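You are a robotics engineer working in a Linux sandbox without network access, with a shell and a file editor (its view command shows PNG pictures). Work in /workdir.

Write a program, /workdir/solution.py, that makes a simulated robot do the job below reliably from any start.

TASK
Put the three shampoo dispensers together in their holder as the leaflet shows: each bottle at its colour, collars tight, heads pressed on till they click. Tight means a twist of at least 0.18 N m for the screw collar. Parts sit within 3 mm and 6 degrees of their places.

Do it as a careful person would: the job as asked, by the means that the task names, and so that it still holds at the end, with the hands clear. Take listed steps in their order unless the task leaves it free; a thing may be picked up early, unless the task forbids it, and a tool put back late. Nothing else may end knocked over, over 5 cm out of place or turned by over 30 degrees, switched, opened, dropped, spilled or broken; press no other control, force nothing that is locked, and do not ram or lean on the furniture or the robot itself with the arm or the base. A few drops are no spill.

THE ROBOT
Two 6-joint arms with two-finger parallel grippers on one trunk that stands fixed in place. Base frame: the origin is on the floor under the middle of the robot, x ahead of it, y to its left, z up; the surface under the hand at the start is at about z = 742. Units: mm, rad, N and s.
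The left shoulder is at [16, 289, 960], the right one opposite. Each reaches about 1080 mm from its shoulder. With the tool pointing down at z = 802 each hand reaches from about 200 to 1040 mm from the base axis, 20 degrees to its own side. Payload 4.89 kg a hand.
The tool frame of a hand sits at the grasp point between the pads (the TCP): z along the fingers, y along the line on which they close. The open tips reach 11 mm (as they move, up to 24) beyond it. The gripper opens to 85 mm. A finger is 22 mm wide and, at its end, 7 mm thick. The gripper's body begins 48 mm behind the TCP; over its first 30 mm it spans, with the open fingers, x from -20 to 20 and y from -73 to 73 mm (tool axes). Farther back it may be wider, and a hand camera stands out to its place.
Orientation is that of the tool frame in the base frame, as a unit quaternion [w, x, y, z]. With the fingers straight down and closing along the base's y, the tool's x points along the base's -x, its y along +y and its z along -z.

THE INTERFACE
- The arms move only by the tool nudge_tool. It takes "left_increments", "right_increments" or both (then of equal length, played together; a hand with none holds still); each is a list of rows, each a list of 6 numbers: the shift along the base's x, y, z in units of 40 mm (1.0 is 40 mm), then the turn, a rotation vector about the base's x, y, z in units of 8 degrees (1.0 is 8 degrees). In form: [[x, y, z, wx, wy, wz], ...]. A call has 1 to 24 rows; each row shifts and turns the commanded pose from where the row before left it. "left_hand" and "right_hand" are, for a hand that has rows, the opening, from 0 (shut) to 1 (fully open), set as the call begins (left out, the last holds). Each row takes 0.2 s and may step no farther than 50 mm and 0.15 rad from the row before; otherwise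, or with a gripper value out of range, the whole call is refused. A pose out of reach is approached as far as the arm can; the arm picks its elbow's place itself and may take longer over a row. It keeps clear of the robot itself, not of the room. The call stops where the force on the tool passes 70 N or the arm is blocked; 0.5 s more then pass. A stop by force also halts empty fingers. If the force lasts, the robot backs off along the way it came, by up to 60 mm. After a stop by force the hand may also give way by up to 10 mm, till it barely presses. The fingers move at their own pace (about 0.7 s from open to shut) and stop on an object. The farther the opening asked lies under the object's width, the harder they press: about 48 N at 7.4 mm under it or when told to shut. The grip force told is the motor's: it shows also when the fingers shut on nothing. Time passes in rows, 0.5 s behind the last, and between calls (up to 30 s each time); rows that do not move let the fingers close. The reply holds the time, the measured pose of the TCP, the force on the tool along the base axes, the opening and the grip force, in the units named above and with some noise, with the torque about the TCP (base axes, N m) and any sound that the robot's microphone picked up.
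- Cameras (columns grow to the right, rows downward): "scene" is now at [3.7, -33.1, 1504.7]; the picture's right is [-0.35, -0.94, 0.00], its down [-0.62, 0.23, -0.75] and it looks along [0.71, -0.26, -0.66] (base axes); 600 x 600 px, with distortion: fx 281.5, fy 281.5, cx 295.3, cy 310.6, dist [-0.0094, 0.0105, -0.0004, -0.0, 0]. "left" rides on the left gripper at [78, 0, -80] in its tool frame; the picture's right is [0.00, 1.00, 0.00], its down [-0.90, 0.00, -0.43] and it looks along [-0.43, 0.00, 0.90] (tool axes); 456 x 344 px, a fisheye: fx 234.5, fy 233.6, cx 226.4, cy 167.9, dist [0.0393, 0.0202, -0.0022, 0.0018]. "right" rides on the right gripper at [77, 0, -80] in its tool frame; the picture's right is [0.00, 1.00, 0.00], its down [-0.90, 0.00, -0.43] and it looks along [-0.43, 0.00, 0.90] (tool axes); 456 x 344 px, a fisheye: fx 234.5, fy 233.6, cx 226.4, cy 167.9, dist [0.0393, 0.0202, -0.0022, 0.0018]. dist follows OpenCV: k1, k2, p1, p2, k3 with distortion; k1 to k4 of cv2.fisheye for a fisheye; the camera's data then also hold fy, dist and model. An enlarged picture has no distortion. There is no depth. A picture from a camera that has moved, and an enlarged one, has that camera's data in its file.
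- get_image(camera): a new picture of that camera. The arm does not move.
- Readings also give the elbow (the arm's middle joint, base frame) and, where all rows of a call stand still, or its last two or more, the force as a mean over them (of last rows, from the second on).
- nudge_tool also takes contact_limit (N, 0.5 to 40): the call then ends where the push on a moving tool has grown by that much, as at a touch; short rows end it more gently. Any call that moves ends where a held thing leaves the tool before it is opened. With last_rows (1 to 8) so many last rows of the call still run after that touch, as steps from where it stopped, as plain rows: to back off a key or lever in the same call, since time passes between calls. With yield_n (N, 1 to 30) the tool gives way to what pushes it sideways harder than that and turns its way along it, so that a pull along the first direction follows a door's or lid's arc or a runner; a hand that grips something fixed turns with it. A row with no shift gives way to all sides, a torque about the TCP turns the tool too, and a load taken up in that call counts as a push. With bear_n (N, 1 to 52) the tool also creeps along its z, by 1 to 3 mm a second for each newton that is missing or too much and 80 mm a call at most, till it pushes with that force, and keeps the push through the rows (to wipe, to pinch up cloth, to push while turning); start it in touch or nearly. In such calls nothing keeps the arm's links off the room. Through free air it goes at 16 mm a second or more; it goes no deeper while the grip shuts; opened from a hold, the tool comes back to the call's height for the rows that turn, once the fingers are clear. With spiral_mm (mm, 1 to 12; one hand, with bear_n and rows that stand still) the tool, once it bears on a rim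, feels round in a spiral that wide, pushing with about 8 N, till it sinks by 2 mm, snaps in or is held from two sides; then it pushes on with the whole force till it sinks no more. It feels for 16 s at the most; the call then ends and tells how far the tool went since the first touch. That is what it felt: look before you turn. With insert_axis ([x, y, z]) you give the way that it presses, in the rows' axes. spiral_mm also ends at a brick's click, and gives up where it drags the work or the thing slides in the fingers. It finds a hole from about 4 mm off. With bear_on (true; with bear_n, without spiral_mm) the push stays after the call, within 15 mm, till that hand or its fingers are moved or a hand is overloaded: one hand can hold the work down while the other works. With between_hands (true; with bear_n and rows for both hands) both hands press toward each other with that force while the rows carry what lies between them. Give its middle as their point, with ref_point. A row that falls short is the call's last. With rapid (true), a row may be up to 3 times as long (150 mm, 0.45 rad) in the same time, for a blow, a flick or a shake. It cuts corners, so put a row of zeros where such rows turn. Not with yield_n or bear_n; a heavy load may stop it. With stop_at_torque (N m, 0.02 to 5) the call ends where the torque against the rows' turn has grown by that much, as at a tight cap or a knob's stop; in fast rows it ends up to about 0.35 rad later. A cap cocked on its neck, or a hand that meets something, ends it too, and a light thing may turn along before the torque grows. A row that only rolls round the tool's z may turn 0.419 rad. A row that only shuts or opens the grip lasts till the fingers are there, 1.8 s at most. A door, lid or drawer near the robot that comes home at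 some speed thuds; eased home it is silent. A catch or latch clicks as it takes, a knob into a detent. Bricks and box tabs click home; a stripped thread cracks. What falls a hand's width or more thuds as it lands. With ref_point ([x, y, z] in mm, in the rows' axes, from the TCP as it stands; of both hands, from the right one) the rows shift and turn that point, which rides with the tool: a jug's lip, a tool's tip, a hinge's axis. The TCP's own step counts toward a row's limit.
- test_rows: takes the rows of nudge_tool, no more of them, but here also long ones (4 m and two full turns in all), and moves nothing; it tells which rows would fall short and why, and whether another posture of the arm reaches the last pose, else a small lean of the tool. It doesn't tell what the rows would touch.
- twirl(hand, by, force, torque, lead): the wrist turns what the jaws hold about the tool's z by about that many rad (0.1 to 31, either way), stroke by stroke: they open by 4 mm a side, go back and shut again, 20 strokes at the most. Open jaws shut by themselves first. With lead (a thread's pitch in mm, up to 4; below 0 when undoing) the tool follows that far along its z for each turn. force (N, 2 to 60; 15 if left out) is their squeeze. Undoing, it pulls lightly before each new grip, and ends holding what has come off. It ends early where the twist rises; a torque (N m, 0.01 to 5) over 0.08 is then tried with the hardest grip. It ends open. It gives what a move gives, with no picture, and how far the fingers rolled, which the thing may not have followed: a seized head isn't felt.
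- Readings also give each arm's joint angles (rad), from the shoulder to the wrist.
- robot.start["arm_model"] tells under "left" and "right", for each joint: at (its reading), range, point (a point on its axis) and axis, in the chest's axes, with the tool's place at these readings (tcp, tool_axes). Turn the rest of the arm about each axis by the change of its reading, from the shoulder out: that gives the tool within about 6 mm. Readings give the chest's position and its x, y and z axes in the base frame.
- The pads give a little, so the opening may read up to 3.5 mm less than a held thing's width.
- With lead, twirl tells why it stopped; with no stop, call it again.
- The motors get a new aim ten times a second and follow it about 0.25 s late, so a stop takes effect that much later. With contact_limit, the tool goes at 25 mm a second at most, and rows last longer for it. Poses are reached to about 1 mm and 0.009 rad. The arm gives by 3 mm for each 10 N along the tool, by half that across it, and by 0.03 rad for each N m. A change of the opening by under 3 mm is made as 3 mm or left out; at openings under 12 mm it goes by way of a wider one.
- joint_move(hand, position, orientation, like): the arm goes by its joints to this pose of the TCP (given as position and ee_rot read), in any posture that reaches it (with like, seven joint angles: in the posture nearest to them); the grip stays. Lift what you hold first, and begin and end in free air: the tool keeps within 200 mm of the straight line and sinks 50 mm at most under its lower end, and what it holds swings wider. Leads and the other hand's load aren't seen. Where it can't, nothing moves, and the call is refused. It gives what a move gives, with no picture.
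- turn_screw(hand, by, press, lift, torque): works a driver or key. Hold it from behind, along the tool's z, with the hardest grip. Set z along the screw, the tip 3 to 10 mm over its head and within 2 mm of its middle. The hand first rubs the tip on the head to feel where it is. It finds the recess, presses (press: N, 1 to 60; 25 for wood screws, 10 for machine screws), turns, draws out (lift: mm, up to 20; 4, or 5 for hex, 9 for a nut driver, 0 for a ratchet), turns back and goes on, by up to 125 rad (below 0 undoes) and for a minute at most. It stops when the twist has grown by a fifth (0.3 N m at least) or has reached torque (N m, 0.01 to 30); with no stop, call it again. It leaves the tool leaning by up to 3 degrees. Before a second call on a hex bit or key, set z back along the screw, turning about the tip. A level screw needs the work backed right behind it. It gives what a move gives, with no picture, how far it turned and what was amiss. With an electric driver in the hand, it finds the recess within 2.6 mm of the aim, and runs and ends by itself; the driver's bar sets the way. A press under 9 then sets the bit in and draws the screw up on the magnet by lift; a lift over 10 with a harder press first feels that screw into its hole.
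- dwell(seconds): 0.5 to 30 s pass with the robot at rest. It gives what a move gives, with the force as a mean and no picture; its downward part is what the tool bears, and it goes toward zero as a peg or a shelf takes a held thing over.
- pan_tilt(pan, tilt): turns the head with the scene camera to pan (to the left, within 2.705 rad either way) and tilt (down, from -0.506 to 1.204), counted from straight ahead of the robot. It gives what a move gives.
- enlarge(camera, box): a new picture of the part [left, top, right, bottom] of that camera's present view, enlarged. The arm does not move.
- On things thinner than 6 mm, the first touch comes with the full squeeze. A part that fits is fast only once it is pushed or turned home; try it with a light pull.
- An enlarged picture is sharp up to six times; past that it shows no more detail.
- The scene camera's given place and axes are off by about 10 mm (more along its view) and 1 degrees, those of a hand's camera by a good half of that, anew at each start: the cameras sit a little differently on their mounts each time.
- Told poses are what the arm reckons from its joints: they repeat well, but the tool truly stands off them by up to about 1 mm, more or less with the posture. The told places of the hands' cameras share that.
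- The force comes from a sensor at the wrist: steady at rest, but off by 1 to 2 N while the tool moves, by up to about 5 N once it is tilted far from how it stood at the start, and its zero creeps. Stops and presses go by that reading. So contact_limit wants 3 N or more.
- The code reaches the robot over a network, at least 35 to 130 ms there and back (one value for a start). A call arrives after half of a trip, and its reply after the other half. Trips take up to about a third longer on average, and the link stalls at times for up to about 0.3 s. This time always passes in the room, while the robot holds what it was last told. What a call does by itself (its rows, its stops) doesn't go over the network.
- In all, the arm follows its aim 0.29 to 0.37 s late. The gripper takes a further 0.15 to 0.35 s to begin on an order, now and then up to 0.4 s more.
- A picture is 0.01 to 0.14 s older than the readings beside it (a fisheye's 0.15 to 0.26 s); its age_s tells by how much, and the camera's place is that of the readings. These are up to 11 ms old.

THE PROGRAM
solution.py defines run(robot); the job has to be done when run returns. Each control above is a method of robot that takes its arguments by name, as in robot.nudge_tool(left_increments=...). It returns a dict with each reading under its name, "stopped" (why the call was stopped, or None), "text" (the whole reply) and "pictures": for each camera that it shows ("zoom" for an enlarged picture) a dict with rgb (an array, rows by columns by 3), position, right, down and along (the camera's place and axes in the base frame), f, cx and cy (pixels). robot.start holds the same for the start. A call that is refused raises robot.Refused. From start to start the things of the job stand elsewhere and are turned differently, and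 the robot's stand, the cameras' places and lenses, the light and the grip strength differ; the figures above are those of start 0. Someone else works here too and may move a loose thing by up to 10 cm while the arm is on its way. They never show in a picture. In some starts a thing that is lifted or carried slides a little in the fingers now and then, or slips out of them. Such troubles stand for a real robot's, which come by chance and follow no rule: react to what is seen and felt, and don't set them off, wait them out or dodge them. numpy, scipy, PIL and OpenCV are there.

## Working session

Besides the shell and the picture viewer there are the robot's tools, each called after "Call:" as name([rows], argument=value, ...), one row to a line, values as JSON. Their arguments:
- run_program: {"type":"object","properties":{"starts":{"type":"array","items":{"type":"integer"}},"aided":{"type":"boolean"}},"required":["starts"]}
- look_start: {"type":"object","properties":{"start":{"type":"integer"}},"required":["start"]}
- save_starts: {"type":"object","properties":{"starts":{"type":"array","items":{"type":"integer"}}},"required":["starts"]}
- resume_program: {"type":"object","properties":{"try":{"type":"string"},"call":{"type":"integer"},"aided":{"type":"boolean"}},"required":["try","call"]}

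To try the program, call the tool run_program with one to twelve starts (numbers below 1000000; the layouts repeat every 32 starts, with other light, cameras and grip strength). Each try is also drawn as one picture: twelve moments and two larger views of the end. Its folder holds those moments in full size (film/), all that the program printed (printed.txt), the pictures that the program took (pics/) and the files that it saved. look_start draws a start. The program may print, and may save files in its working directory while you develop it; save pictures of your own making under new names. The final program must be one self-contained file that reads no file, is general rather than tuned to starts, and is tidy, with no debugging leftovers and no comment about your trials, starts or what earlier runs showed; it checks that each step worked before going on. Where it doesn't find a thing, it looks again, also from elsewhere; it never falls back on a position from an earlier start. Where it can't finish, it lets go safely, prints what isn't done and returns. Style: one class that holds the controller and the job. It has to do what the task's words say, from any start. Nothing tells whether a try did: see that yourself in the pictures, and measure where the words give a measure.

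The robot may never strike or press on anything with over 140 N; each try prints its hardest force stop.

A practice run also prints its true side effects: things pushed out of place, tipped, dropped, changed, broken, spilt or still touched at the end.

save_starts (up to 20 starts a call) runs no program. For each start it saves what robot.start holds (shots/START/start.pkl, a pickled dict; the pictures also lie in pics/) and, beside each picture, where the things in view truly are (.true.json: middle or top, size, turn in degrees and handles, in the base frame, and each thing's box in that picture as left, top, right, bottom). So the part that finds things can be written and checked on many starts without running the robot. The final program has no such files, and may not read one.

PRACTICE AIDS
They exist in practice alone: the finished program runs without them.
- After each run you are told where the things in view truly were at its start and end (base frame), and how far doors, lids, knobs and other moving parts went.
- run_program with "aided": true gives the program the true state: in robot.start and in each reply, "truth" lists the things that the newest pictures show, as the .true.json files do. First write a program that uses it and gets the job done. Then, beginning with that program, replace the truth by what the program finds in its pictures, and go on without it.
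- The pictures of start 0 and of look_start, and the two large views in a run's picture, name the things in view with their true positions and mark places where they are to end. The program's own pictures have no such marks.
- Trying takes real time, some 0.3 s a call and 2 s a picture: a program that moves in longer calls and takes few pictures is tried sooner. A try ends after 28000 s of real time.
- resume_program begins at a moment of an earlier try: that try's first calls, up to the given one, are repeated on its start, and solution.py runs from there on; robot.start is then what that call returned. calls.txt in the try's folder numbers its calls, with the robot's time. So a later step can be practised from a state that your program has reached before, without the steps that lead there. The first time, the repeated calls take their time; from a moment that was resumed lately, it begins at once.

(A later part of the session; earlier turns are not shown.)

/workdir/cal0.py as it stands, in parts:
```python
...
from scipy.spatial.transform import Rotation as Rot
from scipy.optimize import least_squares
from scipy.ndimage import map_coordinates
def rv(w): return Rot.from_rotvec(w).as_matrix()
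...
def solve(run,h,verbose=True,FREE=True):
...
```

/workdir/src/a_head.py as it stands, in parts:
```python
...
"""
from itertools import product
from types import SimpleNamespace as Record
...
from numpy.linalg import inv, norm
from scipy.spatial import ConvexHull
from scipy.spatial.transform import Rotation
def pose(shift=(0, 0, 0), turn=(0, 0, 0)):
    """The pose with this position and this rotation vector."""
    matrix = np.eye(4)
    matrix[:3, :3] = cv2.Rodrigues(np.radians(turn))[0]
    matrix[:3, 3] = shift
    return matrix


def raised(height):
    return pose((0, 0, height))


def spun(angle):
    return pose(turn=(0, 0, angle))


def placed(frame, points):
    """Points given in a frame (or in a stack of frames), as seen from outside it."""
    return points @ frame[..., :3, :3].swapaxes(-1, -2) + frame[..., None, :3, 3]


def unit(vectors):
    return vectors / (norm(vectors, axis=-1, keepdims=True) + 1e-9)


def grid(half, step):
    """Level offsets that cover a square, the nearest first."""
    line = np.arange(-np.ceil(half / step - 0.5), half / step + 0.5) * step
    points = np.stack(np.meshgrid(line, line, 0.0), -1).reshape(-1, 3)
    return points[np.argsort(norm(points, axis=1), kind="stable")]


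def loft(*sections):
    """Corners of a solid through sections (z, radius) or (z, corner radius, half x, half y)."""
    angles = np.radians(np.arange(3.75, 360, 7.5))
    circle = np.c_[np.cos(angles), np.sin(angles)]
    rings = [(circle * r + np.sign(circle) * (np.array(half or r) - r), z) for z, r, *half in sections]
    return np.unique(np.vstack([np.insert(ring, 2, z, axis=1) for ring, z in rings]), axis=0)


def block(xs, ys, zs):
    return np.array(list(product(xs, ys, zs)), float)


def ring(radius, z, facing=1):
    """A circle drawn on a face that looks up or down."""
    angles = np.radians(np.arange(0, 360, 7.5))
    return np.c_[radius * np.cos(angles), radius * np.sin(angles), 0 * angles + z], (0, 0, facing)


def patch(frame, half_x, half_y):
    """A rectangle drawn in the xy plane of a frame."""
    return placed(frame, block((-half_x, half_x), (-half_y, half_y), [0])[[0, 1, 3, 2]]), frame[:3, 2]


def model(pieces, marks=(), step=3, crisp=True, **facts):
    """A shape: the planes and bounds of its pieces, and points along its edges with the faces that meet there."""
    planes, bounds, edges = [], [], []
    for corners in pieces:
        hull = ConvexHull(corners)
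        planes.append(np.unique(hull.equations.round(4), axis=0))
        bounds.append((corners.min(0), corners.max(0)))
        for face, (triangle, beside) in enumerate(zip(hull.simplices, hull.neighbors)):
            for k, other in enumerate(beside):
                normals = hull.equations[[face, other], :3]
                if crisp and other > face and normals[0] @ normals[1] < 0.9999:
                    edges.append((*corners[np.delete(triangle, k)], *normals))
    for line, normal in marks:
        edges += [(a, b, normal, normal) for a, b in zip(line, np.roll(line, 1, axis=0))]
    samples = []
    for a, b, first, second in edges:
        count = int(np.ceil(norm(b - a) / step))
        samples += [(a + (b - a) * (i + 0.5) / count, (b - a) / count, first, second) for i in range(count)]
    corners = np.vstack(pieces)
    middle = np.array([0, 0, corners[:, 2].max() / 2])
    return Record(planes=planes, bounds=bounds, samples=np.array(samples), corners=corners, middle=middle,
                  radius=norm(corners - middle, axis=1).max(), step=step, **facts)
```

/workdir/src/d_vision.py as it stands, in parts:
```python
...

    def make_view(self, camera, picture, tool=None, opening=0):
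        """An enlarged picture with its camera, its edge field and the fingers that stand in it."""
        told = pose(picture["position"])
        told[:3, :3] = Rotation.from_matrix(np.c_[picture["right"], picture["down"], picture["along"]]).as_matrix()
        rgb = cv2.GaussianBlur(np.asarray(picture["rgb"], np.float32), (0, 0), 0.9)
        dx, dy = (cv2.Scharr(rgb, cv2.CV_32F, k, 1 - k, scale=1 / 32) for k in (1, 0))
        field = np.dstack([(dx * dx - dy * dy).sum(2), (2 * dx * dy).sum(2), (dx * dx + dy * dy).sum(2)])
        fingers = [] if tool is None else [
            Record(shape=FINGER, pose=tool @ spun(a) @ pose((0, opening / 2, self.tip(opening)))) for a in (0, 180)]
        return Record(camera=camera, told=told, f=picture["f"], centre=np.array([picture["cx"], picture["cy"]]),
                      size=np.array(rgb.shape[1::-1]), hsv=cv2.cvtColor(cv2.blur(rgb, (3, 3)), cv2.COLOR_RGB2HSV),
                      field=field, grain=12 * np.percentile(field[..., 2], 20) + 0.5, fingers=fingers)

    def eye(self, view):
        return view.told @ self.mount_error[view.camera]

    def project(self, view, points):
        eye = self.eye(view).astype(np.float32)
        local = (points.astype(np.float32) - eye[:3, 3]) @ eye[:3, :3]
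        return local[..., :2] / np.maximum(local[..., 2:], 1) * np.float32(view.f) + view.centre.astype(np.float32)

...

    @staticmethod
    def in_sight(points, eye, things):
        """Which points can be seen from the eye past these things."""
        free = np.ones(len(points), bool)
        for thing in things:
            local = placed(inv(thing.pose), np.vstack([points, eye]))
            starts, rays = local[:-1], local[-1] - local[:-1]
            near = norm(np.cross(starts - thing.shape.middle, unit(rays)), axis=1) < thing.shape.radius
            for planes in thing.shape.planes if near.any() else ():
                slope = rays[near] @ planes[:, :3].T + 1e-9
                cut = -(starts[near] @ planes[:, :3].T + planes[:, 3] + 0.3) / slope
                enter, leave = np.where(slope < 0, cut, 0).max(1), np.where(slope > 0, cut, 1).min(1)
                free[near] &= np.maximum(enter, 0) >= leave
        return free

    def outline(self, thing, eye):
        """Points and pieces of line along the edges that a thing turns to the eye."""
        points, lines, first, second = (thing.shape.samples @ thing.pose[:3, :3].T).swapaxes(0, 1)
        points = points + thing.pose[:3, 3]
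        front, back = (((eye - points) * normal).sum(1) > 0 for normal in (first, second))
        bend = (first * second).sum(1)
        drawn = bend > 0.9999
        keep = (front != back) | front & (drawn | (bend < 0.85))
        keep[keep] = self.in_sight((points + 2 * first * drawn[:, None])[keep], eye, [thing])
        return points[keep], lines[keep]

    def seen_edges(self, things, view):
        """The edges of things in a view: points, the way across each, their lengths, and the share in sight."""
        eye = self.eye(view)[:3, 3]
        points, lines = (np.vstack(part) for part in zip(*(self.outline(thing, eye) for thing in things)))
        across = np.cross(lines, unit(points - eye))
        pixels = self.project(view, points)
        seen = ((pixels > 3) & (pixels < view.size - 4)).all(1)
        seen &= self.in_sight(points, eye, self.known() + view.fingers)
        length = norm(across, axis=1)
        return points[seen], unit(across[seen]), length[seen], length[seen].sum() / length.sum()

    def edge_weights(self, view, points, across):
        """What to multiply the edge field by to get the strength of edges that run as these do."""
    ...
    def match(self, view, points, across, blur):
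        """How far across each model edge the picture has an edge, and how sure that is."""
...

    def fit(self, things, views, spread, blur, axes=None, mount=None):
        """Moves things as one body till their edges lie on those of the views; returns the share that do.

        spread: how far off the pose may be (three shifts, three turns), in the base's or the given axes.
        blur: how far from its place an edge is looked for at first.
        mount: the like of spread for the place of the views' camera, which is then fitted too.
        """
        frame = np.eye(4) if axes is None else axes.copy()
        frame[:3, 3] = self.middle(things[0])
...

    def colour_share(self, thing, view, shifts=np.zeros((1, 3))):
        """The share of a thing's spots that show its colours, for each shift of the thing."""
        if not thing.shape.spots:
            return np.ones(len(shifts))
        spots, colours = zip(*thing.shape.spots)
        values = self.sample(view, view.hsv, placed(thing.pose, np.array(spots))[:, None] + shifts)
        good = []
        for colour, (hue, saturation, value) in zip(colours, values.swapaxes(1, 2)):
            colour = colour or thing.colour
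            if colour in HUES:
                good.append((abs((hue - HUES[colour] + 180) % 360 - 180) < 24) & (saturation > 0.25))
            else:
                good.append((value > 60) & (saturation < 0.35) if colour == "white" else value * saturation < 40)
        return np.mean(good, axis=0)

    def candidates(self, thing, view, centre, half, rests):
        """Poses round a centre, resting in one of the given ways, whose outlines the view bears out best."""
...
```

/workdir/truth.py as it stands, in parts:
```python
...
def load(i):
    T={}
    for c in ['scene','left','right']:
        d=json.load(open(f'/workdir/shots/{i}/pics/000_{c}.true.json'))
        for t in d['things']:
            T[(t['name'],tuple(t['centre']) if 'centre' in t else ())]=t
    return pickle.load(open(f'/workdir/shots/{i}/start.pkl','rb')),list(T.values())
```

```bash
cd /workdir && mkdir -p old && cp -r src vt.py dims.py old/ && cd src && python - <<'E'
s=open('a_head.py').read()
s=s.replace("from itertools import product","from itertools import islice, permutations, product").replace("from scipy.spatial import ConvexHull","from scipy.optimize import least_squares\nfrom scipy.spatial import ConvexHull")
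s=s.replace('''def placed(''','''def attitude(heading, lean):
    """A tool that points down, leant about its closing line; with lean above 0 its camera is underneath."""
    return spun(heading) @ pose(turn=(0, 180 - lean, 0))


def turn_between(start, end):
    """The rotation vector that takes one pose to another."""
    return Rotation.from_matrix(end[..., :3, :3] @ start[..., :3, :3].swapaxes(-1, -2)).as_rotvec(degrees=True)


def placed(''')
s=s[:s.index("def model(")]+'''def model(pieces, marks=(), step=3, crisp=True, **facts):
    """A shape: the planes of its pieces, fewer planes that bound them, and points along its edges.

    marks are outlines drawn on its faces; without crisp, they are the only edges to be trusted.
    """
    sides = [attitude(a, lean)[:3, 2] for a in range(0, 360, 45) for lean in (0, 45, 90, 135, 180)]
    planes, bounds, edges = [], [], []
    for corners in pieces:
        hull = ConvexHull(corners)
        planes.append(np.unique(hull.equations.round(4), axis=0))
        ways = np.unique(np.vstack([sides, planes[-1][:0 if len(planes[-1]) > 8 else 8, :3]]).round(4), axis=0)
        bounds.append(np.c_[ways, -(corners @ ways.T).max(0)])
        for face, (triangle, beside) in enumerate(zip(hull.simplices, hull.neighbors)):
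            for k, other in enumerate(beside):
                normals = hull.equations[[face, other], :3]
                if crisp and other > face and normals[0] @ normals[1] < 0.9999:
                    edges.append((*corners[np.delete(triangle, k)], *normals))
    for line, normal in marks:
        edges += [(a, b, normal, normal) for a, b in zip(line, np.roll(line, 1, axis=0))]
    samples = []
    for a, b, first, second in edges:
        count = int(np.ceil(norm(b - a) / step))
        samples += [(a + (b - a) * (i + 0.5) / count, (b - a) / count, first, second) for i in range(count)]
    samples, corners = np.array(samples), np.vstack(pieces)
    skin = samples[np.unique((samples[:, 0] / 15).round(), axis=0, return_index=True)[1], 0]
    middle = np.array([0, 0, corners[:, 2].max() / 2])
    return Record(planes=planes, bounds=bounds, samples=samples, corners=corners, skin=skin, middle=middle,
                  radius=norm(corners - middle, axis=1).max(), step=step, **facts)


'''
open('a_head.py','w').write(s)
E
cat > b_shapes.py <<'E'
HANDS = {"left": 1, "right": -1}
HUES = {"pink": 332, "blue": 212, "yellow": 49}
POCKETS = {"pink": -82, "blue": 0, "yellow": 82}
HEADINGS = np.arange(0, 360, 15)
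LEANS = np.array([-55, -45, -35, -25, -12, 0, 12, 25, 35, 45])
UPRIGHT = (0, 0, 0)

# spots: points that show a colour (None: the thing's own).
# rests: the ways it can lie, upright first, as (x, y, z turns; the turn about the vertical after which it looks the same).
# bands: where it may be gripped, as (lowest and highest free level, width, headings or None for all).
# seat: its height over the thing below when set on; depth: how far it dips over or into that thing.
BOTTLE = model(
    [loft((0, 8.3, 24.2, 24.2), (3, 8.3, 24.9, 24.9), (96.6, 8.3, 24.9, 24.9), (100.5, 8.3, 23.8, 23.8),
          (102.5, 8.2, 22.5, 22.5), (107.1, 13.6)), loft((107.1, 13.6), (123.2, 13.6), (124, 12.7))],
    [ring(9.6, 124), ring(8.05, 122.5)]
    + [patch(spun(a) @ pose((0, -25.1, 67.4), (90, 0, 0)), 15.1, 22.05) for a in range(0, 360, 90)],
    step=4, name="bottle", spots=[((x, y, 98), None) for x in (-14, 14) for y in (-14, 14)],
    rests=[(UPRIGHT, 90), ((0, 90, 0), 360)], bands=[(80, 44, 50, (0, 90, 180, 270)), (109, 128, 27, None)],
    seat=10, depth=30)
PUMP = model(
    [loft((0, 3.55), (78, 3.55)), loft((78, 3.55), (86, 7.5), (112, 7.5)), loft((112, 13), (114, 13)),
     loft((114, 6), (142.8, 6), (144, 4.8))],
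    name="pump", spots=[((0, 0, z), None) for z in (95, 130)],
    rests=[(UPRIGHT, 0), ((0, 85, 0), 360)], bands=[(120, 142, 12, None)], seat=12, depth=112)
COLLAR = model(
    [loft((0, 18.17), (17, 18.17), (18, 17.2))], [ring(6.85, 18), ring(14.5, 0, -1)],
    name="collar", spots=[((0, 0, 9), None)],
    rests=[(UPRIGHT, 0), ((0, 90, 0), 360), ((0, 180, 0), 0)], bands=[(3, 15, 36, None)], seat=108, depth=36)
HEAD = model(
    [loft((0, 12.5), (20, 12.55), (22, 10.55)),
     loft(*[(17.05 + side * z, r, 15.4 + r, 2.95 + r) for z, r in ((3.4, 0.4), (3, 1.1), (2.3, 1.5)) for side in (-1, 1)])
     + (17, 0, 0)],
    name="head", spots=[((0, 0, 14), None), ((26, 0, 17), None)],
    rests=[(UPRIGHT, 360), ((90, 14, 0), 360), ((-90, 14, 0), 360), ((180, 0, 0), 360)],
    bands=[(4, 18, 25, (345, 0, 15, 165, 180, 195))], seat=131, depth=13)
HOLDER = model(
    [block((-125, 125), (-45, 45), (0, 40))],
    [patch(pose((x, y, 40.3)), 27, 5) for x in POCKETS.values() for y in (-36, 36)],
    step=4, crisp=False, name="holder", rests=[(UPRIGHT, 360)],
    spots=[((x, y, 40), colour) for colour, x in POCKETS.items() for y in (-36, 36)])
LEAFLET = model(
    [np.r_[block((-210, 210), (-96, -93), [3]), block((-210, 210), (55, 58), [265])], block((-210, 210), (-96, 96), (0, 3))]
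    + [np.r_[block((x, x + 3), (-93, 85), [3]), block((x, x + 3), [23], [204])] for x in (-128, 125)],
    step=10, name="leaflet", spots=[], rests=[(UPRIGHT, 360)])
TRAY = model([loft((0, 10, 130, 160), (14, 10, 130, 160))], step=10, name="tray", rests=[(UPRIGHT, 180)], spots=[])
RIM = model([block((-130, 130), (side * 155, side * 160), (0, 14)) for side in (-1, 1)]
            + [block((side * 125, side * 130), (-160, 160), (0, 14)) for side in (-1, 1)], step=100)
SOCKET = model([loft((0, 8.5), (55, 8.5))])
FINGER = model([block((-11.5, 11.5), (-0.5, 8), (-38, 1)),
                np.r_[block((-12, 12), (0, 14), [-20]), block((-20, 20), (-12, 30), [-62])]])
# The wall at the end of the bench, with its drawers and switches, as it stands to the leaflet.
WALL = model([block((-900, -585), (-900, 900), (0, 1200)), block((-900, -450), (185, 900), (250, 680)),
              block((-900, -500), (-220, 120), (520, 800))], step=500)


E
cat > c_arm.py <<'E'
class Assembler:
    """The controller and the job. A step that fails raises RuntimeError and is tried anew."""

    ARM_BASE = np.array([60, 420, 960.2])
    STAND_OFF = 60          # from where a hand looks at what it is about to grip
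    HOVER = 14              # gap under a part before it is lowered
    THREAD_PITCH = 3
    COLLAR_HOME = 111       # a tight collar's foot over its bottle's
    TIGHT = 0.3             # N m
    PRESS_LIMIT = 58        # N

    def __init__(self, robot):
        self.robot = robot
        self.reading = dict(robot.start)
        self.lens = robot.start["pictures"]
        self.mount = {hand: inv(self.tool(hand)) @ self.camera_pose(self.lens[hand]) for hand in HANDS}
        self.mount_error = {camera: np.eye(4) for camera in self.lens}
        self.table = 742.0
        self.holder, self.leaflet = self.new(HOLDER), self.new(LEAFLET)
        self.trays = [self.new(TRAY) for _ in range(2)]
        self.parts = [self.new(BOTTLE, colour) for colour in HUES]
        self.parts += [self.new(*kind) for kind in ((PUMP, "white"), (COLLAR, "black"), (HEAD, "white")) for _ in HUES]
        self.fixtures = []
        self.held = None
        self.active = None
        self.setbacks = 0
        self.chance = np.random.default_rng(0)

    # ---------------------------------------------------------------- what is known of the things

    @staticmethod
    def new(shape, colour=None, at=None):
        """A thing. stack: the colour of the dispenser it is set into; fast: it needs no more work there."""
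        return Record(shape=shape, colour=colour, pose=at, stack=None, fast=False, fallen=False, last_seen=None,
                      view=None)

    def known(self, but=()):
        things = [self.holder, self.leaflet, *self.parts, *self.fixtures]
        return [thing for thing in things if thing.pose is not None and not any(thing is other for other in but)]

    def stacked(self, colour=None):
        """The parts set into one dispenser, or into any, from the bottom up."""
        return [part for part in self.parts if part.stack and colour in (None, part.stack)]

    @staticmethod
    def middle(thing):
        return placed(thing.pose, thing.shape.middle)[0]

    @staticmethod
    def rests(shape):
        """The poses in which a shape lies with its middle over the origin, each with its period."""
        found = []
        for (x, y, z), period in shape.rests:
            turned = spun(z) @ pose(turn=(0, y, 0)) @ pose(turn=(x, 0, 0)) @ pose(-shape.middle)
            found.append((raised(-placed(turned, shape.corners)[:, 2].min()) @ turned, period))
        return found

    def ground(self, point):
        """The point of the table or tray under a point."""
        on_tray = any((abs(placed(inv(tray.pose), point)[0, :2]) < (130, 160)).all()
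                      for tray in self.trays if tray.pose is not None)
        return np.r_[point[:2], self.table + 4 * on_tray]

    @staticmethod
    def distance(points, things, within=110):
        """About how far each point is from the nearest of the things."""
        gaps = np.full(len(points), float(within))
        for thing in things:
            local = placed(inv(thing.pose), points)
            near = ((local > thing.shape.corners.min(0) - within) & (local < thing.shape.corners.max(0) + within)).all(1)
            for planes in thing.shape.bounds:
                gaps[near] = np.minimum(gaps[near], (local[near] @ planes[:, :3].T + planes[:, 3]).max(1))
        return gaps

    # ---------------------------------------------------------------- the arms' geometry

    @staticmethod
    def tip(opening):
        """How far the finger tips reach beyond the TCP."""
        return np.sqrt(57.15 ** 2 - (opening / 2 - 5) ** 2) - 32.5

    def joints(self, hand, tools):
        """Swing, shoulder, elbow, pitch, tilt and roll (rad, as of a left arm) for tool poses; NaN out of reach."""
        mirror = np.diag([1, HANDS[hand], 1, 1])
        x, y, z, tcp = np.moveaxis((mirror @ tools.reshape(-1, 4, 4) @ mirror)[:, :3], -1, 0)
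        wrist = tcp - 242 * z - self.ARM_BASE
        with np.errstate(invalid="ignore"):
            swing = np.arctan2(wrist[:, 1], wrist[:, 0]) + np.arcsin(134 / norm(wrist[:, :2], axis=1))
            out = np.c_[np.cos(swing), np.sin(swing), 0 * swing]
            side = np.cross((0, 0, 1), out)
            link = unit(np.cross(z, side))
            far, high = ((wrist - 100 * link) * out).sum(1), (wrist - 100 * link)[:, 2]
            elbow = np.arccos((far ** 2 + high ** 2 - 425 ** 2 - 392 ** 2) / (2 * 425 * 392))
        shoulder = np.arctan2(far, high) - np.arctan2(392 * np.sin(elbow), 425 + 392 * np.cos(elbow))
        return np.c_[swing, shoulder, elbow, np.arctan2(link[:, 2], (link * out).sum(1)),
                     np.arcsin((z * side).sum(1)), np.arctan2(-(link * y).sum(1), -(link * x).sum(1))]

    def posture(self, hand, joints):
        """The tool poses at these joint angles, and the centres and radii of balls that cover the arm."""
        cos, sin = np.cos(joints.T)[..., None], np.sin(joints.T)[..., None]
        up, bend = np.array([0, 0, 1]), joints[:, 1:2] + joints[:, 2:3]
        out = np.hstack([cos[0], sin[0], 0 * cos[0]])
        side = np.cross(up, out)
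        elbow = self.ARM_BASE + 425 * (out * sin[1] + up * cos[1])
        forearm = 392 * (out * np.sin(bend) + up * np.cos(bend))
        link = out * cos[3] + up * sin[3]
        z = (out * sin[3] - up * cos[3]) * cos[4] + side * sin[4]
        x = -link * cos[5] - np.cross(link, z) * sin[5]
        wrist = elbow + forearm - 134 * side + 100 * link
        tools = np.tile(np.eye(4), (len(joints), 1, 1))
        tools[:, :3] = np.stack([x, np.cross(z, x), z, wrist + 242 * z], -1)
        centres = [elbow + forearm * k / 8 - 10 * side for k in range(9)]
        centres += [elbow - 140 * side, elbow + forearm - 70 * side, wrist - 100 * link, wrist]
        mirror = np.diag([1, HANDS[hand], 1, 1])
        return mirror @ tools @ mirror, np.stack(centres, 1) @ mirror[:3, :3], np.r_[62, [54] * 7, 60, 75, 60, 64, 64]

    def gripper(self, opening):
        """Balls (x, y, z, radius) that cover the gripper and its camera, in the tool frame."""
        tip, pad = self.tip(opening), opening / 2
        finger = [(x, pad + 4, tip - z, 5) for x in (-7, 7) for z in (4, 12)]
        finger += [(0, pad + 6, tip - 24, 13), (0, pad + 10, tip - 42, 17), (0, pad / 2 + 28, tip - 62, 24)]
        body = [(0, 0, -85, 46), (0, 0, -130, 60), (0, 0, -180, 54), (48, 0, -98, 22), (83, 0, -91, 36)]
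        return np.vstack([finger, np.multiply(finger, (1, -1, 1, 1)), body])

    def strain(self, hand, tools, opening, but=(), laden=False):
        """How near each tool pose comes to things and to the arm's limits; infinite where it can't be taken."""
        tools = tools.reshape(-1, 4, 4)
        joints = self.joints(hand, tools)
        usable = ((joints > (-1.6, -1.2, 0.22, -0.95, -1.1, -2.98)) & (joints < (1.6, 1.9, 2.75, 1.25, 1.1, 2.98))).all(1)
        costs = np.full(len(tools), np.inf)
        if not usable.any():
            return costs
        balls = self.gripper(opening)
        if self.held:
            but = (*but, self.held.part)
        if laden:
            balls = np.vstack([balls, np.insert(placed(self.held.grip, self.held.part.shape.skin), 3, 9, axis=1)])
        _, arm, radii = self.posture(hand, joints[usable])
        centres, radii = np.hstack([arm, placed(tools[usable], balls[:, :3])]), np.r_[radii, balls[:, 3]]
        gaps = self.distance(centres.reshape(-1, 3), self.known(but)).reshape(len(centres), -1)
        gaps = np.minimum(gaps, centres[..., 2] - self.table) - radii
        costs[usable] = (np.where(gaps > 0, 0.3 * np.exp(-abs(gaps) / (3 + radii / 6)), np.inf).sum(1)
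                         + 3 * np.maximum(0.55 - joints[usable, 2], 0) + 3 * np.maximum(abs(joints[usable, 5]) - 2.8, 0))
        return costs

    # ---------------------------------------------------------------- moving

    def call(self, control, **arguments):
        try:
            reply = getattr(self.robot, control)(**arguments)
        except self.robot.Refused as refusal:
            raise RuntimeError(f"{control} was refused: {refusal}") from refusal
        self.reading.update(reply)
        if self.held:
            self.held.part.pose = self.tool(self.held.hand) @ self.held.grip
        return reply

    def tool(self, hand):
        turn = Rotation.from_quat(np.roll(self.reading[hand + "_ee_rot"], -1))
        return pose(self.reading[hand + "_position"], turn.as_rotvec(degrees=True))

    def opening(self, hand):
        return self.reading[hand + "_gripper_width"]

    def play(self, hand, path, opening=None, still=0, **options):
        """Moves a hand by the steps between the poses of a path; returns the last reply."""
        path = np.array([*path, *[path[-1]] * still])
        rows = np.c_[np.diff(path[:, :3, 3], axis=0) / 40, turn_between(path[:-1], path[1:]) / 8].round(6).tolist()
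        if opening is not None:
            options[hand + "_hand"] = float(np.clip(opening / 85, 0, 1))
        for first in range(0, len(rows), 24):
            reply = self.call("nudge_tool", **{hand + "_increments": rows[first:first + 24]}, **options)
            self.check_hold(reply)
            if reply["stopped"]:
                break
        return reply

    def line(self, hand, goal, step=25, start=None, **options):
        """Moves a hand straight to a pose, or by as much as that lies from the given start."""
        start = self.tool(hand) if start is None else start
        shift, turn = (goal - start)[:3, 3], turn_between(start, goal)
        shares = np.linspace(0, 1, int(max(norm(shift) / step, norm(turn) / 6)) + 2)
        about = pose(-start[:3, 3]) @ start
        return self.play(hand, [pose(start[:3, 3] + shift * k, turn * k) @ about for k in shares], **options)

    def shift(self, hand, by, **options):
        return self.line(hand, pose(by), start=np.eye(4), **options)

    def settle(self, hand, goal, **options):
        """Moves a hand straight through free air to a pose, and takes out what it falls short."""
        for _ in range(3):
            stopped = self.line(hand, goal, still=2, **options)["stopped"]
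            miss = norm((goal - self.tool(hand))[:3, 3]) + norm(turn_between(self.tool(hand), goal))
            if stopped or miss < 0.6:
                break
        if stopped or miss > 3:
            raise RuntimeError(f"the {hand} hand did not get to its place")

    def grip(self, hand, opening):
        return self.play(hand, [np.eye(4)], opening, still=1)

    def route(self, hand, goal, opening):
        """A free way to a tool pose, led by the joints, the arm lifting at either end as far as it must."""
        ends = self.joints(hand, np.array([self.tool(hand), goal]))
        if not np.isfinite(ends).all():
            raise RuntimeError(f"the {hand} arm is at the end of its reach")
        best, least = None, np.inf
        for lifts in sorted(product((0, 0.05, 0.12, 0.2, 0.32, 0.5), repeat=2), key=sum):
            if 3 * sum(lifts) > least:
                break
            stops = [ends[0], *(ends - np.outer(lifts, np.eye(6)[1])), ends[1]]
            legs = [np.linspace(a, b, int(np.ceil(norm((b - a) * (80, 70, 40, 25, 25, 18)))), False)
                    for a, b in zip(stops, stops[1:])]
            path = self.posture(hand, np.vstack([*legs, ends[1]]))[0]
            costs = self.strain(hand, path, opening, laden=bool(self.held) and self.held.hand == hand)
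            leaving = min(np.isfinite(costs).argmax(), len(legs[0]))
            cost = 3 * sum(lifts) + costs[leaving:].sum() / 8
            if cost < least:
                best, least = path, cost
        if best is None:
            raise RuntimeError(f"there is no free way for the {hand} hand")
        return best

    def travel(self, hand, goal, opening=None):
        """Takes a hand round whatever is in the way to a pose, after parking the other one."""
        if self.active not in (None, hand):
            self.park(self.active)
        self.active = hand
        path = self.route(hand, goal, max(self.opening(hand), opening or 0))
        rows = [path[0]]
        for here, ahead in zip(path, path[1:]):
            if norm((ahead - rows[-1])[:3, 3]) > 44 or norm(turn_between(rows[-1], ahead)) > 8.3:
                rows.append(here)
        if self.play(hand, [*rows, goal], opening, still=2)["stopped"] or norm((goal - self.tool(hand))[:3, 3]) > 10:
            raise RuntimeError(f"the {hand} hand was held up on its way")

    def folded(self, hand, swings):
        """Tool poses high up and near the robot."""
        return self.posture(hand, np.array([(swing, -0.2, 1.6, 0, 0, 0) for swing in swings]))[0]

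    def park(self, hand):
        swings = np.linspace(-0.5, 0.2, 15)
        tools = self.folded(hand, swings)
        self.travel(hand, tools[np.argmin(np.minimum(10 * self.strain(hand, tools, 85), 9 + 2 * swings) - swings)])
        self.active = None

    def raise_hands(self):
        """Lifts both hands over everything on the bench and out of the head's view."""
        for hand in HANDS:
            self.shift(hand, (0, 0, max(self.table + 360 - self.tool(hand)[2, 3], 0)))
            self.travel(hand, self.folded(hand, np.clip(self.joints(hand, self.tool(hand))[:, 0], -0.3, 0.1))[0], 85)
            self.active = None

E
python - <<'E'
s=open('d_vision.py').read()
a=s.index("    def make_view"); b=s.index("    def eye(")
s=s[:a]+'''    @staticmethod
    def camera_pose(picture):
        axes = Rotation.from_matrix(np.c_[picture["right"], picture["down"], picture["along"]])
        return pose(picture["position"], axes.as_rotvec(degrees=True))

    def look(self, camera, point, radius):
        """An enlarged picture of what lies within a radius of a point."""
        lens = self.lens[camera]
        centre, size = np.array([lens["cx"], lens["cy"]]), np.array(lens["rgb"].shape[1::-1])
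        if camera == "scene":
            x, y, z = local = point - lens["position"]
            self.call("pan_tilt", pan=float(np.arctan2(y, x)), tilt=float(min(np.arctan2(-z, np.hypot(x, y)), 1.2)))
            self.call("dwell", seconds=0.5)
            half = lens["f"] * radius / norm(local)
        else:
            local = placed(inv(self.tool(camera) @ self.mount[camera] @ self.mount_error[camera]), point)[0]
            centre = centre + lens["f"] * np.arccos(unit(local)[2]) * unit(local[:2])
            half = lens["f"] * np.arctan(radius / norm(local))
        half = int(np.clip(half, 36, size.min() / 2 - 1))
        centre = np.clip(centre, half, size - 1 - half).astype(int)
        reply = self.call("enlarge", camera=camera, box=np.r_[centre - half, centre + half].tolist())
        return self.make_view(camera, reply["pictures"]["zoom"])

    def make_view(self, camera, picture):
        """A picture with its camera, its colours, its field of edge directions and the fingers that stand in it."""
        rgb = cv2.GaussianBlur(np.asarray(picture["rgb"], np.float32), (0, 0), 0.9)
        dx, dy = (cv2.Scharr(rgb, cv2.CV_32F, k, 1 - k, scale=1 / 32) for k in (1, 0))
        field = np.dstack([(dx * dx - dy * dy).sum(2), (2 * dx * dy).sum(2), (dx * dx + dy * dy).sum(2)])
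        fingers = []
        if camera in HANDS:
            pad = pose((0, self.opening(camera) / 2, self.tip(self.opening(camera))))
            fingers = [self.new(FINGER, at=self.tool(camera) @ spun(a) @ pad) for a in (0, 180)]
        return Record(camera=camera, told=self.camera_pose(picture), f=picture["f"], size=np.array(rgb.shape[1::-1]),
                      centre=np.array([picture["cx"], picture["cy"]]), fingers=fingers, field=field,
                      hsv=cv2.cvtColor(cv2.blur(rgb, (3, 3)), cv2.COLOR_RGB2HSV),
                      grain=12 * np.percentile(field[..., 2], 20) + 0.5)

'''+s[b:]
s=s.replace("self.known() + view.fingers","self.known(things[:1] if len(things) == 1 else ()) + view.fingers")
a=s.index("    def fit("); b=s.index("    def colour_share")
s=s[:a]+'''    def fit(self, things, views, spread, tries=1, axes=np.eye(4), blur=None):
        """Moves things as one body till their edges lie on those of the views; returns the share that do.

        spread: how far off the pose may be (three shifts, three turns), in the base's or the given axes.
        tries: from how many poses within that spread the fit sets out.
        blur: how far from its place an edge is looked for at first.
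        """
        frame = pose(self.middle(things[0]) - axes[:3, 3]) @ axes
        starts = [inv(frame) @ thing.pose for thing in things]
        spread = np.maximum(spread, 1e-3)
        blurs = np.r_[np.geomspace(blur or 0.7 * things[0].shape.step, 0.25, 8), 0.2, 0.2]

        def apply(change):
            for thing, start in zip(things, starts):
                thing.pose = frame @ pose(change[:3], change[3:]) @ start

        results = []
        for attempt in range(tries):
            change = self.chance.normal(size=6) * spread * (attempt > 1)
            for blur in blurs[4 * (attempt == 1):]:
                apply(change)
                normal, gradient, found, total = np.diag(spread ** -2), -change / spread ** 2, 0, 1e-9
                for view in views:
                    points, across, length, share = self.seen_edges(things, view)
                    if len(points) < 12:
                        continue
                    offset, sure, width = self.match(view, points, across, blur)
                    lever = np.radians(np.cross(points - self.middle(things[0]), across))
                    rows = np.c_[across @ frame[:3, :3], lever @ frame[:3, :3]]
                    weighted = rows.T * (60 * sure * length / length.sum() / width ** 2)
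                    normal, gradient = normal + weighted @ rows, gradient + weighted @ offset
                    found, total = found + sure @ length, total + length.sum() * max(1, 0.2 / share)
                change = change + np.linalg.solve(normal, gradient)
            results.append((found / total - 0.003 * norm(change / spread) ** 2, change))
        score, change = max(results, key=lambda result: result[0])
        apply(change)
        return score

'''+s[b:]
open('d_vision.py','w').write(s)
E
cat > e_find.py <<'E'
    # ---------------------------------------------------------------- finding things

    def detect(self, thing, view, centre, half, rough=False):
        """Searches a view for a thing round a centre. rough: heights and camera are not yet well known."""
        shape, eye = thing.shape, self.eye(view)[:3, 3]
        centre, thing.pose = self.ground(centre), None
        tilt = 8 if thing.fallen else 1 if rough else 0.3
        spread = (20, 20, 20 if rough else 6 if thing.fallen else 1, tilt, tilt, 10)
        others = [other for other in self.trays + self.parts if other.pose is not None
                  and (other.shape is TRAY) == (shape is TRAY)]

        def vacant(trial):
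            point = placed(trial, shape.middle)
            return self.distance(point, others)[0] > (0.5 * shape.radius if shape is TRAY else 3)

        rests = self.rests(shape)[:None if thing.fallen else 1]
        best, found = 0.42 if shape in (LEAFLET, TRAY) else 0.52, None
        for trial in islice(filter(vacant, self.candidates(thing, view, centre, half, rests)), 8):
            spot = np.r_[placed(trial, shape.middle)[0, :2], centre[2]]
            thing.pose = pose((spot - eye) * (self.ground(spot) - spot)[2] / (spot - eye)[2]) @ trial
            score = self.fit([thing], [view], spread)
            score -= max(0.6 - self.seen_edges([thing], view)[3], 0)
            if score > best and vacant(thing.pose) and self.colour_share(thing, view)[0] > 0.6:
                best, found = score, thing.pose
        thing.pose, thing.view = found, view
        return found is not None

    def vantages(self, hand, point, distance, but=()):
        """Tool poses from which the hand's camera has a point in clear view, the camera's poses, and their costs."""
        tools = np.array([attitude(heading, lean) for heading in HEADINGS for lean in LEANS[:-1]])
        tools[:, :3, 3] = point - placed(tools @ self.mount[hand], np.array([0, -0.1 * distance, distance]))[:, 0]
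        eyes, costs = tools @ self.mount[hand], self.strain(hand, tools, 85)
        costs[tools[:, 2, 3] < self.table + 190] = np.inf
        around = point + grid(distance / 8, distance / 8) + (0, 0, 25)
        for k in np.flatnonzero(np.isfinite(costs)):
            costs[k] += 6 * np.mean(~self.in_sight(around, eyes[k, :3, 3], [self.leaflet]))
        return tools, eyes, costs

    def seek(self, things, centre, half, looks=2, rough=False):
        """Looks down with a hand's camera for things round a centre, each time from another side."""
        centre, stations = self.ground(centre), []
        size = max(thing.shape.radius for thing in things)
        for thing in things:
            thing.pose = None
        for _ in range(looks):
            choices = []
            for hand in HANDS:
                tools, eyes, costs = self.vantages(hand, centre + things[0].shape.middle, max(1.4 * (half + size), 330))
                costs += 3 * (1 + eyes[:, 2, 2]) + 0.3 * (hand != self.active) + norm(turn_between(self.tool(hand), tools), axis=1) / 300
                for station in stations:
                    costs += 2 * np.exp(-norm(eyes[:, :3, 3] - station, axis=1) / 120)
                choices.append((costs.min(), hand, tools[costs.argmin()]))
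            cost, hand, tool = min(choices)
            if np.isinf(cost):
                break
            self.travel(hand, tool, 85)
            view = self.look(hand, centre + things[0].shape.middle, half + size)
            stations.append(self.eye(view)[:3, 3])
            if all([self.detect(thing, view, centre, half, rough) for thing in things if thing.pose is None]):
                return True
        return False

    def calibrate(self, hand):
        """Finds how a hand's camera sits on its mount, and the holder, from views of the holder's stripes."""
        centre = placed(self.holder.pose, np.array([0, 0, 40]))[0]
        tools, eyes, costs = (np.concatenate(both) for both in zip(*(self.vantages(hand, centre, d) for d in (250, 330))))
        usable = costs < costs.min() + 1
        tools, eyes = tools[usable], eyes[usable]
        if len(tools) < 7:
            raise RuntimeError(f"the {hand} camera cannot be brought to the holder")
        traits, chosen = np.c_[eyes[:, :3, 3] / 150, eyes[:, :3, 0]], [eyes[:, 2, 2].argmin()]
        while len(chosen) < 7:
            chosen.append(norm(traits[:, None] - traits[chosen], axis=2).min(1).argmax())
        sightings, stripes = [], HOLDER.samples[::4, 0]
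        for tool in tools[chosen][self.joints(hand, tools[chosen])[:, 5].argsort()]:
            self.travel(hand, tool, 85)
            view, before = self.look(hand, centre, 160), self.holder.pose
            if self.detect(self.holder, view, centre, 50, rough=True):
                self.fit([self.holder], [view], (5, 5, 5, 3, 3, 3), blur=1)
                sightings.append((view, self.project(view, placed(self.holder.pose, stripes))))
            else:
                self.holder.pose = before
        start = pose(self.holder.pose[:3, 3], (0, 0, np.degrees(np.arctan2(*self.holder.pose[1::-1, 0]))))

        def misfit(change):
            self.mount_error[hand] = pose(change[:3], change[3:6])
            self.holder.pose = start @ pose(change[6:9], (0, 0, change[9]))
            errors = [self.project(view, placed(self.holder.pose, stripes)) - seen for view, seen in sightings]
            return np.r_[np.ravel(errors), change[:6] / (4, 4, 8, 0.6, 0.6, 0.6)]

        errors = misfit(least_squares(lambda change: misfit(change - 100), np.full(10, 100.0), loss="soft_l1", diff_step=1e-4).x - 100)
        if len(sightings) < 5 or np.percentile(abs(errors), 95) > 2.5:
            raise RuntimeError("the views of the holder do not agree")
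        self.table = self.holder.pose[2, 3]

    def survey(self):
        """Finds the leaflet, the trays and the holder with the head, then all things closely with the hands."""
        ahead = placed(spun(np.degrees(self.reading["head pan, tilt"][0])), np.array([830, 0, self.table]))[0]
        for aside in (0, 250, -250):
            view = self.look("scene", ahead + (0, aside, 0), 650)
            for thing in (self.leaflet, *self.trays, self.holder):
                if thing.pose is None:
                    self.detect(thing, view, ahead + (0, aside, 0), 520, rough=True)
            if all(thing.pose is not None for thing in (self.leaflet, *self.trays)):
                break
        else:
            raise RuntimeError("the leaflet or a tray is not to be seen")
        self.fixtures = [self.new(WALL, at=self.leaflet.pose)]
        between = np.mean([self.middle(tray) for tray in self.trays], axis=0)
        if self.holder.pose is None and not self.seek([self.holder], between, 150, 3, rough=True):
            raise RuntimeError("the holder is not to be seen")
        for hand in HANDS:
            self.calibrate(hand)
        for tray in sorted(self.trays, key=lambda tray: tray.pose[1, 3]):
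            self.seek([tray], self.middle(tray), 40)
            self.fixtures.append(self.new(RIM, at=tray.pose))
            for part in self.parts:
                if part.pose is None and self.detect(part, tray.view, self.middle(tray), 180) and part.shape is PUMP:
                    self.fixtures.append(self.new(SOCKET, at=part.pose))

E
cat > /workdir/build.sh <<'E'
#!/bin/bash
cd /workdir; cat src/[a-h]_*.py > sol.py
if [ "$1" = final ]; then cp sol.py solution.py; else cat sol.py dev.py > solution.py; fi
E
chmod +x /workdir/build.sh; cd /workdir; touch dev.py; ./build.sh
cat > vt.py <<'E'
import pickle,sys,time,json
from sol import *
np.set_printoptions(precision=2,suppress=True,linewidth=200)
def V():
    return Assembler(Record(start=pickle.load(open('/workdir/shots/0/start.pkl','rb'))))
def mkview(v,o):
    h=o['hand']
    if h!='scene': v.reading.update({h+'_position':o['pos'],h+'_ee_rot':Rotation.from_matrix(o['R']).as_quat(scalar_first=True),h+'_gripper_width':o['w']})
    w=v.make_view(h,o['pic']); w.rgb=o['pic']['rgb']; return w
def thing(t):
    n=t['name']
    sh={'bottle holder':HOLDER,'dip pump':PUMP,'screw collar':COLLAR,'pump head':HEAD,'bottle tray':TRAY,'pump tray':TRAY,'dispenser leaflet':LEAFLET}.get(n,BOTTLE if n.endswith('pump bottle') else None)
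    if not sh: return None
    T=pose([*t['centre'][:2],t['foot_top_z'][0]],(0,0,t['yaw']))
    if sh is HEAD: T=T@spun(-90)@pose((-10.5,0,0))
    return Assembler.new(sh,n.split()[0] if sh is BOTTLE else 'white' if sh in(PUMP,HEAD) else 'black',T)
def draw(v,w,things,k=2):
    im=cv2.resize(w.rgb[:,:,::-1],None,fx=k,fy=k,interpolation=cv2.INTER_CUBIC)
    for t in things:
        if t.pose is None: continue
        P,A,L,sh=v.seen_edges([t],w)
        if not len(P): continue
        off,sure,_=v.match(w,P,A,0.2)
        for u,s in zip((v.project(w,P)+.5)*k-.5,sure): cv2.circle(im,(int(u[0]*16),int(u[1]*16)),12,(0,255,0) if s>.5 else (0,0,255),-1,cv2.LINE_AA,4)
    return im
def mont(ims,cols,name='v/m.png'):
    ims=list(ims)
    while len(ims)%cols: ims.append(ims[0]*0)
    cv2.imwrite(name,np.vstack([np.hstack(ims[i:i+cols]) for i in range(0,len(ims),cols)]))
E
grep -n " in (LEAFLET\| in(PUMP" sol.py vt.py | head
```

```text
sol.py:627:        best, found = 0.42 if shape in (LEAFLET, TRAY) else 0.52, None
vt.py:16:    return Assembler.new(sh,n.split()[0] if sh is BOTTLE else 'white' if sh in(PUMP,HEAD) else 'black',T)
```

```bash
cd /workdir && sed -i 's/shape in (LEAFLET, TRAY)/shape.name in ("leaflet", "tray")/' src/e_find.py && sed -i "s/sh in(PUMP,HEAD)/sh.name in('pump','head')/" vt.py && ./build.sh && cat > t.py <<'E'
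from vt import *
v=V()
for h in HANDS:
    q=v.joints(h,v.tool(h)); print(q,v.reading[h+'_joint angles'],abs(v.posture(h,q)[0][0]-v.tool(h)).max(), v.folded(h,[0])[0,:3,3])
out,T=pickle.load(open(f'runs/011_start16/data.pkl','rb'))
for o in out[1:20:6]:
    Tl=pose(o['pos']);Tl[:3,:3]=o['R'];q=v.joints(o['hand'],Tl);print(q,np.array(o['q']),abs(v.posture(o['hand'],q)[0][0]-Tl).max())
fit0=Assembler.fit; log=[]
def fit(self,things,*a,**k):
    s=fit0(self,things,*a,**k); log.append((s,self.middle(things[0]))); return s
Assembler.fit=fit
ims=[]
for s in (0,1,4,5,9,13,26,27):
    out,T=pickle.load(open(f'runs/012_start{s}/data.pkl','rb'))
    A=[x for x in map(thing,T) if x]
    v=V(); w=mkview(v,out[0]); d=unit(v.eye(w)[:2,2])*830; line=f'{s}: '
    for t in (v.leaflet,*v.trays,v.holder):
        t0=time.time(); log.clear(); ok=v.detect(t,w,np.r_[d,742],520,True)
        M=[norm(v.middle(a)-v.middle(t)) for a in A if a.shape is t.shape] if ok else []
        line+=f'| {t.shape.name} {time.time()-t0:.1f}s err {min(M or [-1]):.0f} '+' '.join(f'{x[0]:.2f}'[1:]+('*' if ok and norm(x[1]-v.middle(t))<8 else '') for x in log[:6])
    print(line); ims.append(draw(v,w,(v.leaflet,*v.trays,v.holder),.7))
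mont(ims,4)
E
python t.py
```

```text
[[-0.32  0.19  1.64  0.    0.    0.32]] [0.321, 0.19, 0.0, 1.644, 1.836, 1.571, 0.321] 9.488690011494327e-08 [ 461.86  286.   1201.36]
[[ 0.28 -0.22  2.1   0.   -0.   -0.28]] [-0.278, -0.216, 0.0, 2.096, 1.88, 1.571, -0.276] 9.619236607250059e-08 [ 461.86 -286.   1201.36]
[[-0.31  0.63  1.37  0.43 -0.05 -1.33]] [ 0.31  0.63  0.    1.37  2.43  1.52 -1.33] 8.680717655806802e-08
[[-0.54  0.8   1.25  0.42  0.46  0.79]] [0.54 0.8  0.   1.25 2.47 2.03 0.79] 8.739255008549662e-08
[[-0.31  0.64  1.37  0.44 -0.05 -1.33]] [ 0.31  0.64  0.    1.37  2.44  1.52 -1.33] 8.634924597572535e-08
[[-0.29  0.51  1.78  0.7  -0.09 -0.12]] [ 0.29  0.51  0.    1.78  2.98  1.48 -0.12] 7.383766842394834e-08
0: | leaflet 2.5s err 32 .72* .57 .61 .62 .57 .59| tray 0.9s err 35 .91* .78 .67 .45 .74 .27| tray 0.9s err 423 .78* .67 .45 .74 .27 .58| holder 1.6s err 42 .58* .52 .50
1: | leaflet 2.5s err 33 .65* .63 .63 .62 .60 .55| tray 0.9s err 35 .90* .81 .46 .43 .50 .58| tray 0.8s err 411 .81* .46 .50 .58 .45 .37| holder 1.6s err 47 .53* .49 .52
4: | leaflet 2.4s err 7 .71* .54 .55 .44 .49 .32| tray 0.8s err 7 .89* .55 .38 .44 .68 .57| tray 0.9s err 11 .55 .38 .44 .68* .57 .43| holder 1.6s err -1 
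5: | leaflet 2.4s err -1 .78* .69 .63 .56 .62 .61| tray 0.9s err 20 .87* .73 .70 .51 .68 .66| tray 0.9s err 20 .73* .70 .51 .68 .66 .54| holder 1.6s err 19 .70* .48 .53 .44 .37 .48
9: | leaflet 2.4s err -1 .83* .77 .49 .55 .54 .73| tray 0.8s err 31 .73* .62 .63 .00 .61 .42| tray 0.8s err 269 .62 .63* .00 .61 .42 .60| holder 1.6s err 36 .76* .76* .58 .39 .26
13: | leaflet 2.4s err 26 .68* .64 .62 .64 .60 .66| tray 0.9s err 28 .91* .41 .35 .34 .58 .43| tray 0.9s err 30 .41 .35 .34 .58* .43 .54| holder 1.6s err -1 .49 .53 .45 .50 .22
26: | leaflet 2.4s err -1 .78* .74 .60 .66 .59 .63| tray 0.9s err 17 .77* .64 .59 .73 .43 .48| tray 0.9s err 30 .64* .59 .73 .43 .48 .35| holder 1.5s err 14 .74* .74* .52 .53 .47
27: | leaflet 2.5s err 25 .70* .51 .55 .62 .51 .62| tray 0.8s err 27 .89* .77 .53 .29 .51 .51| tray 0.9s err 49 .77* .53 .29 .51 .51 .56| holder 1.6s err 28 .52* .46* .45 .47
```

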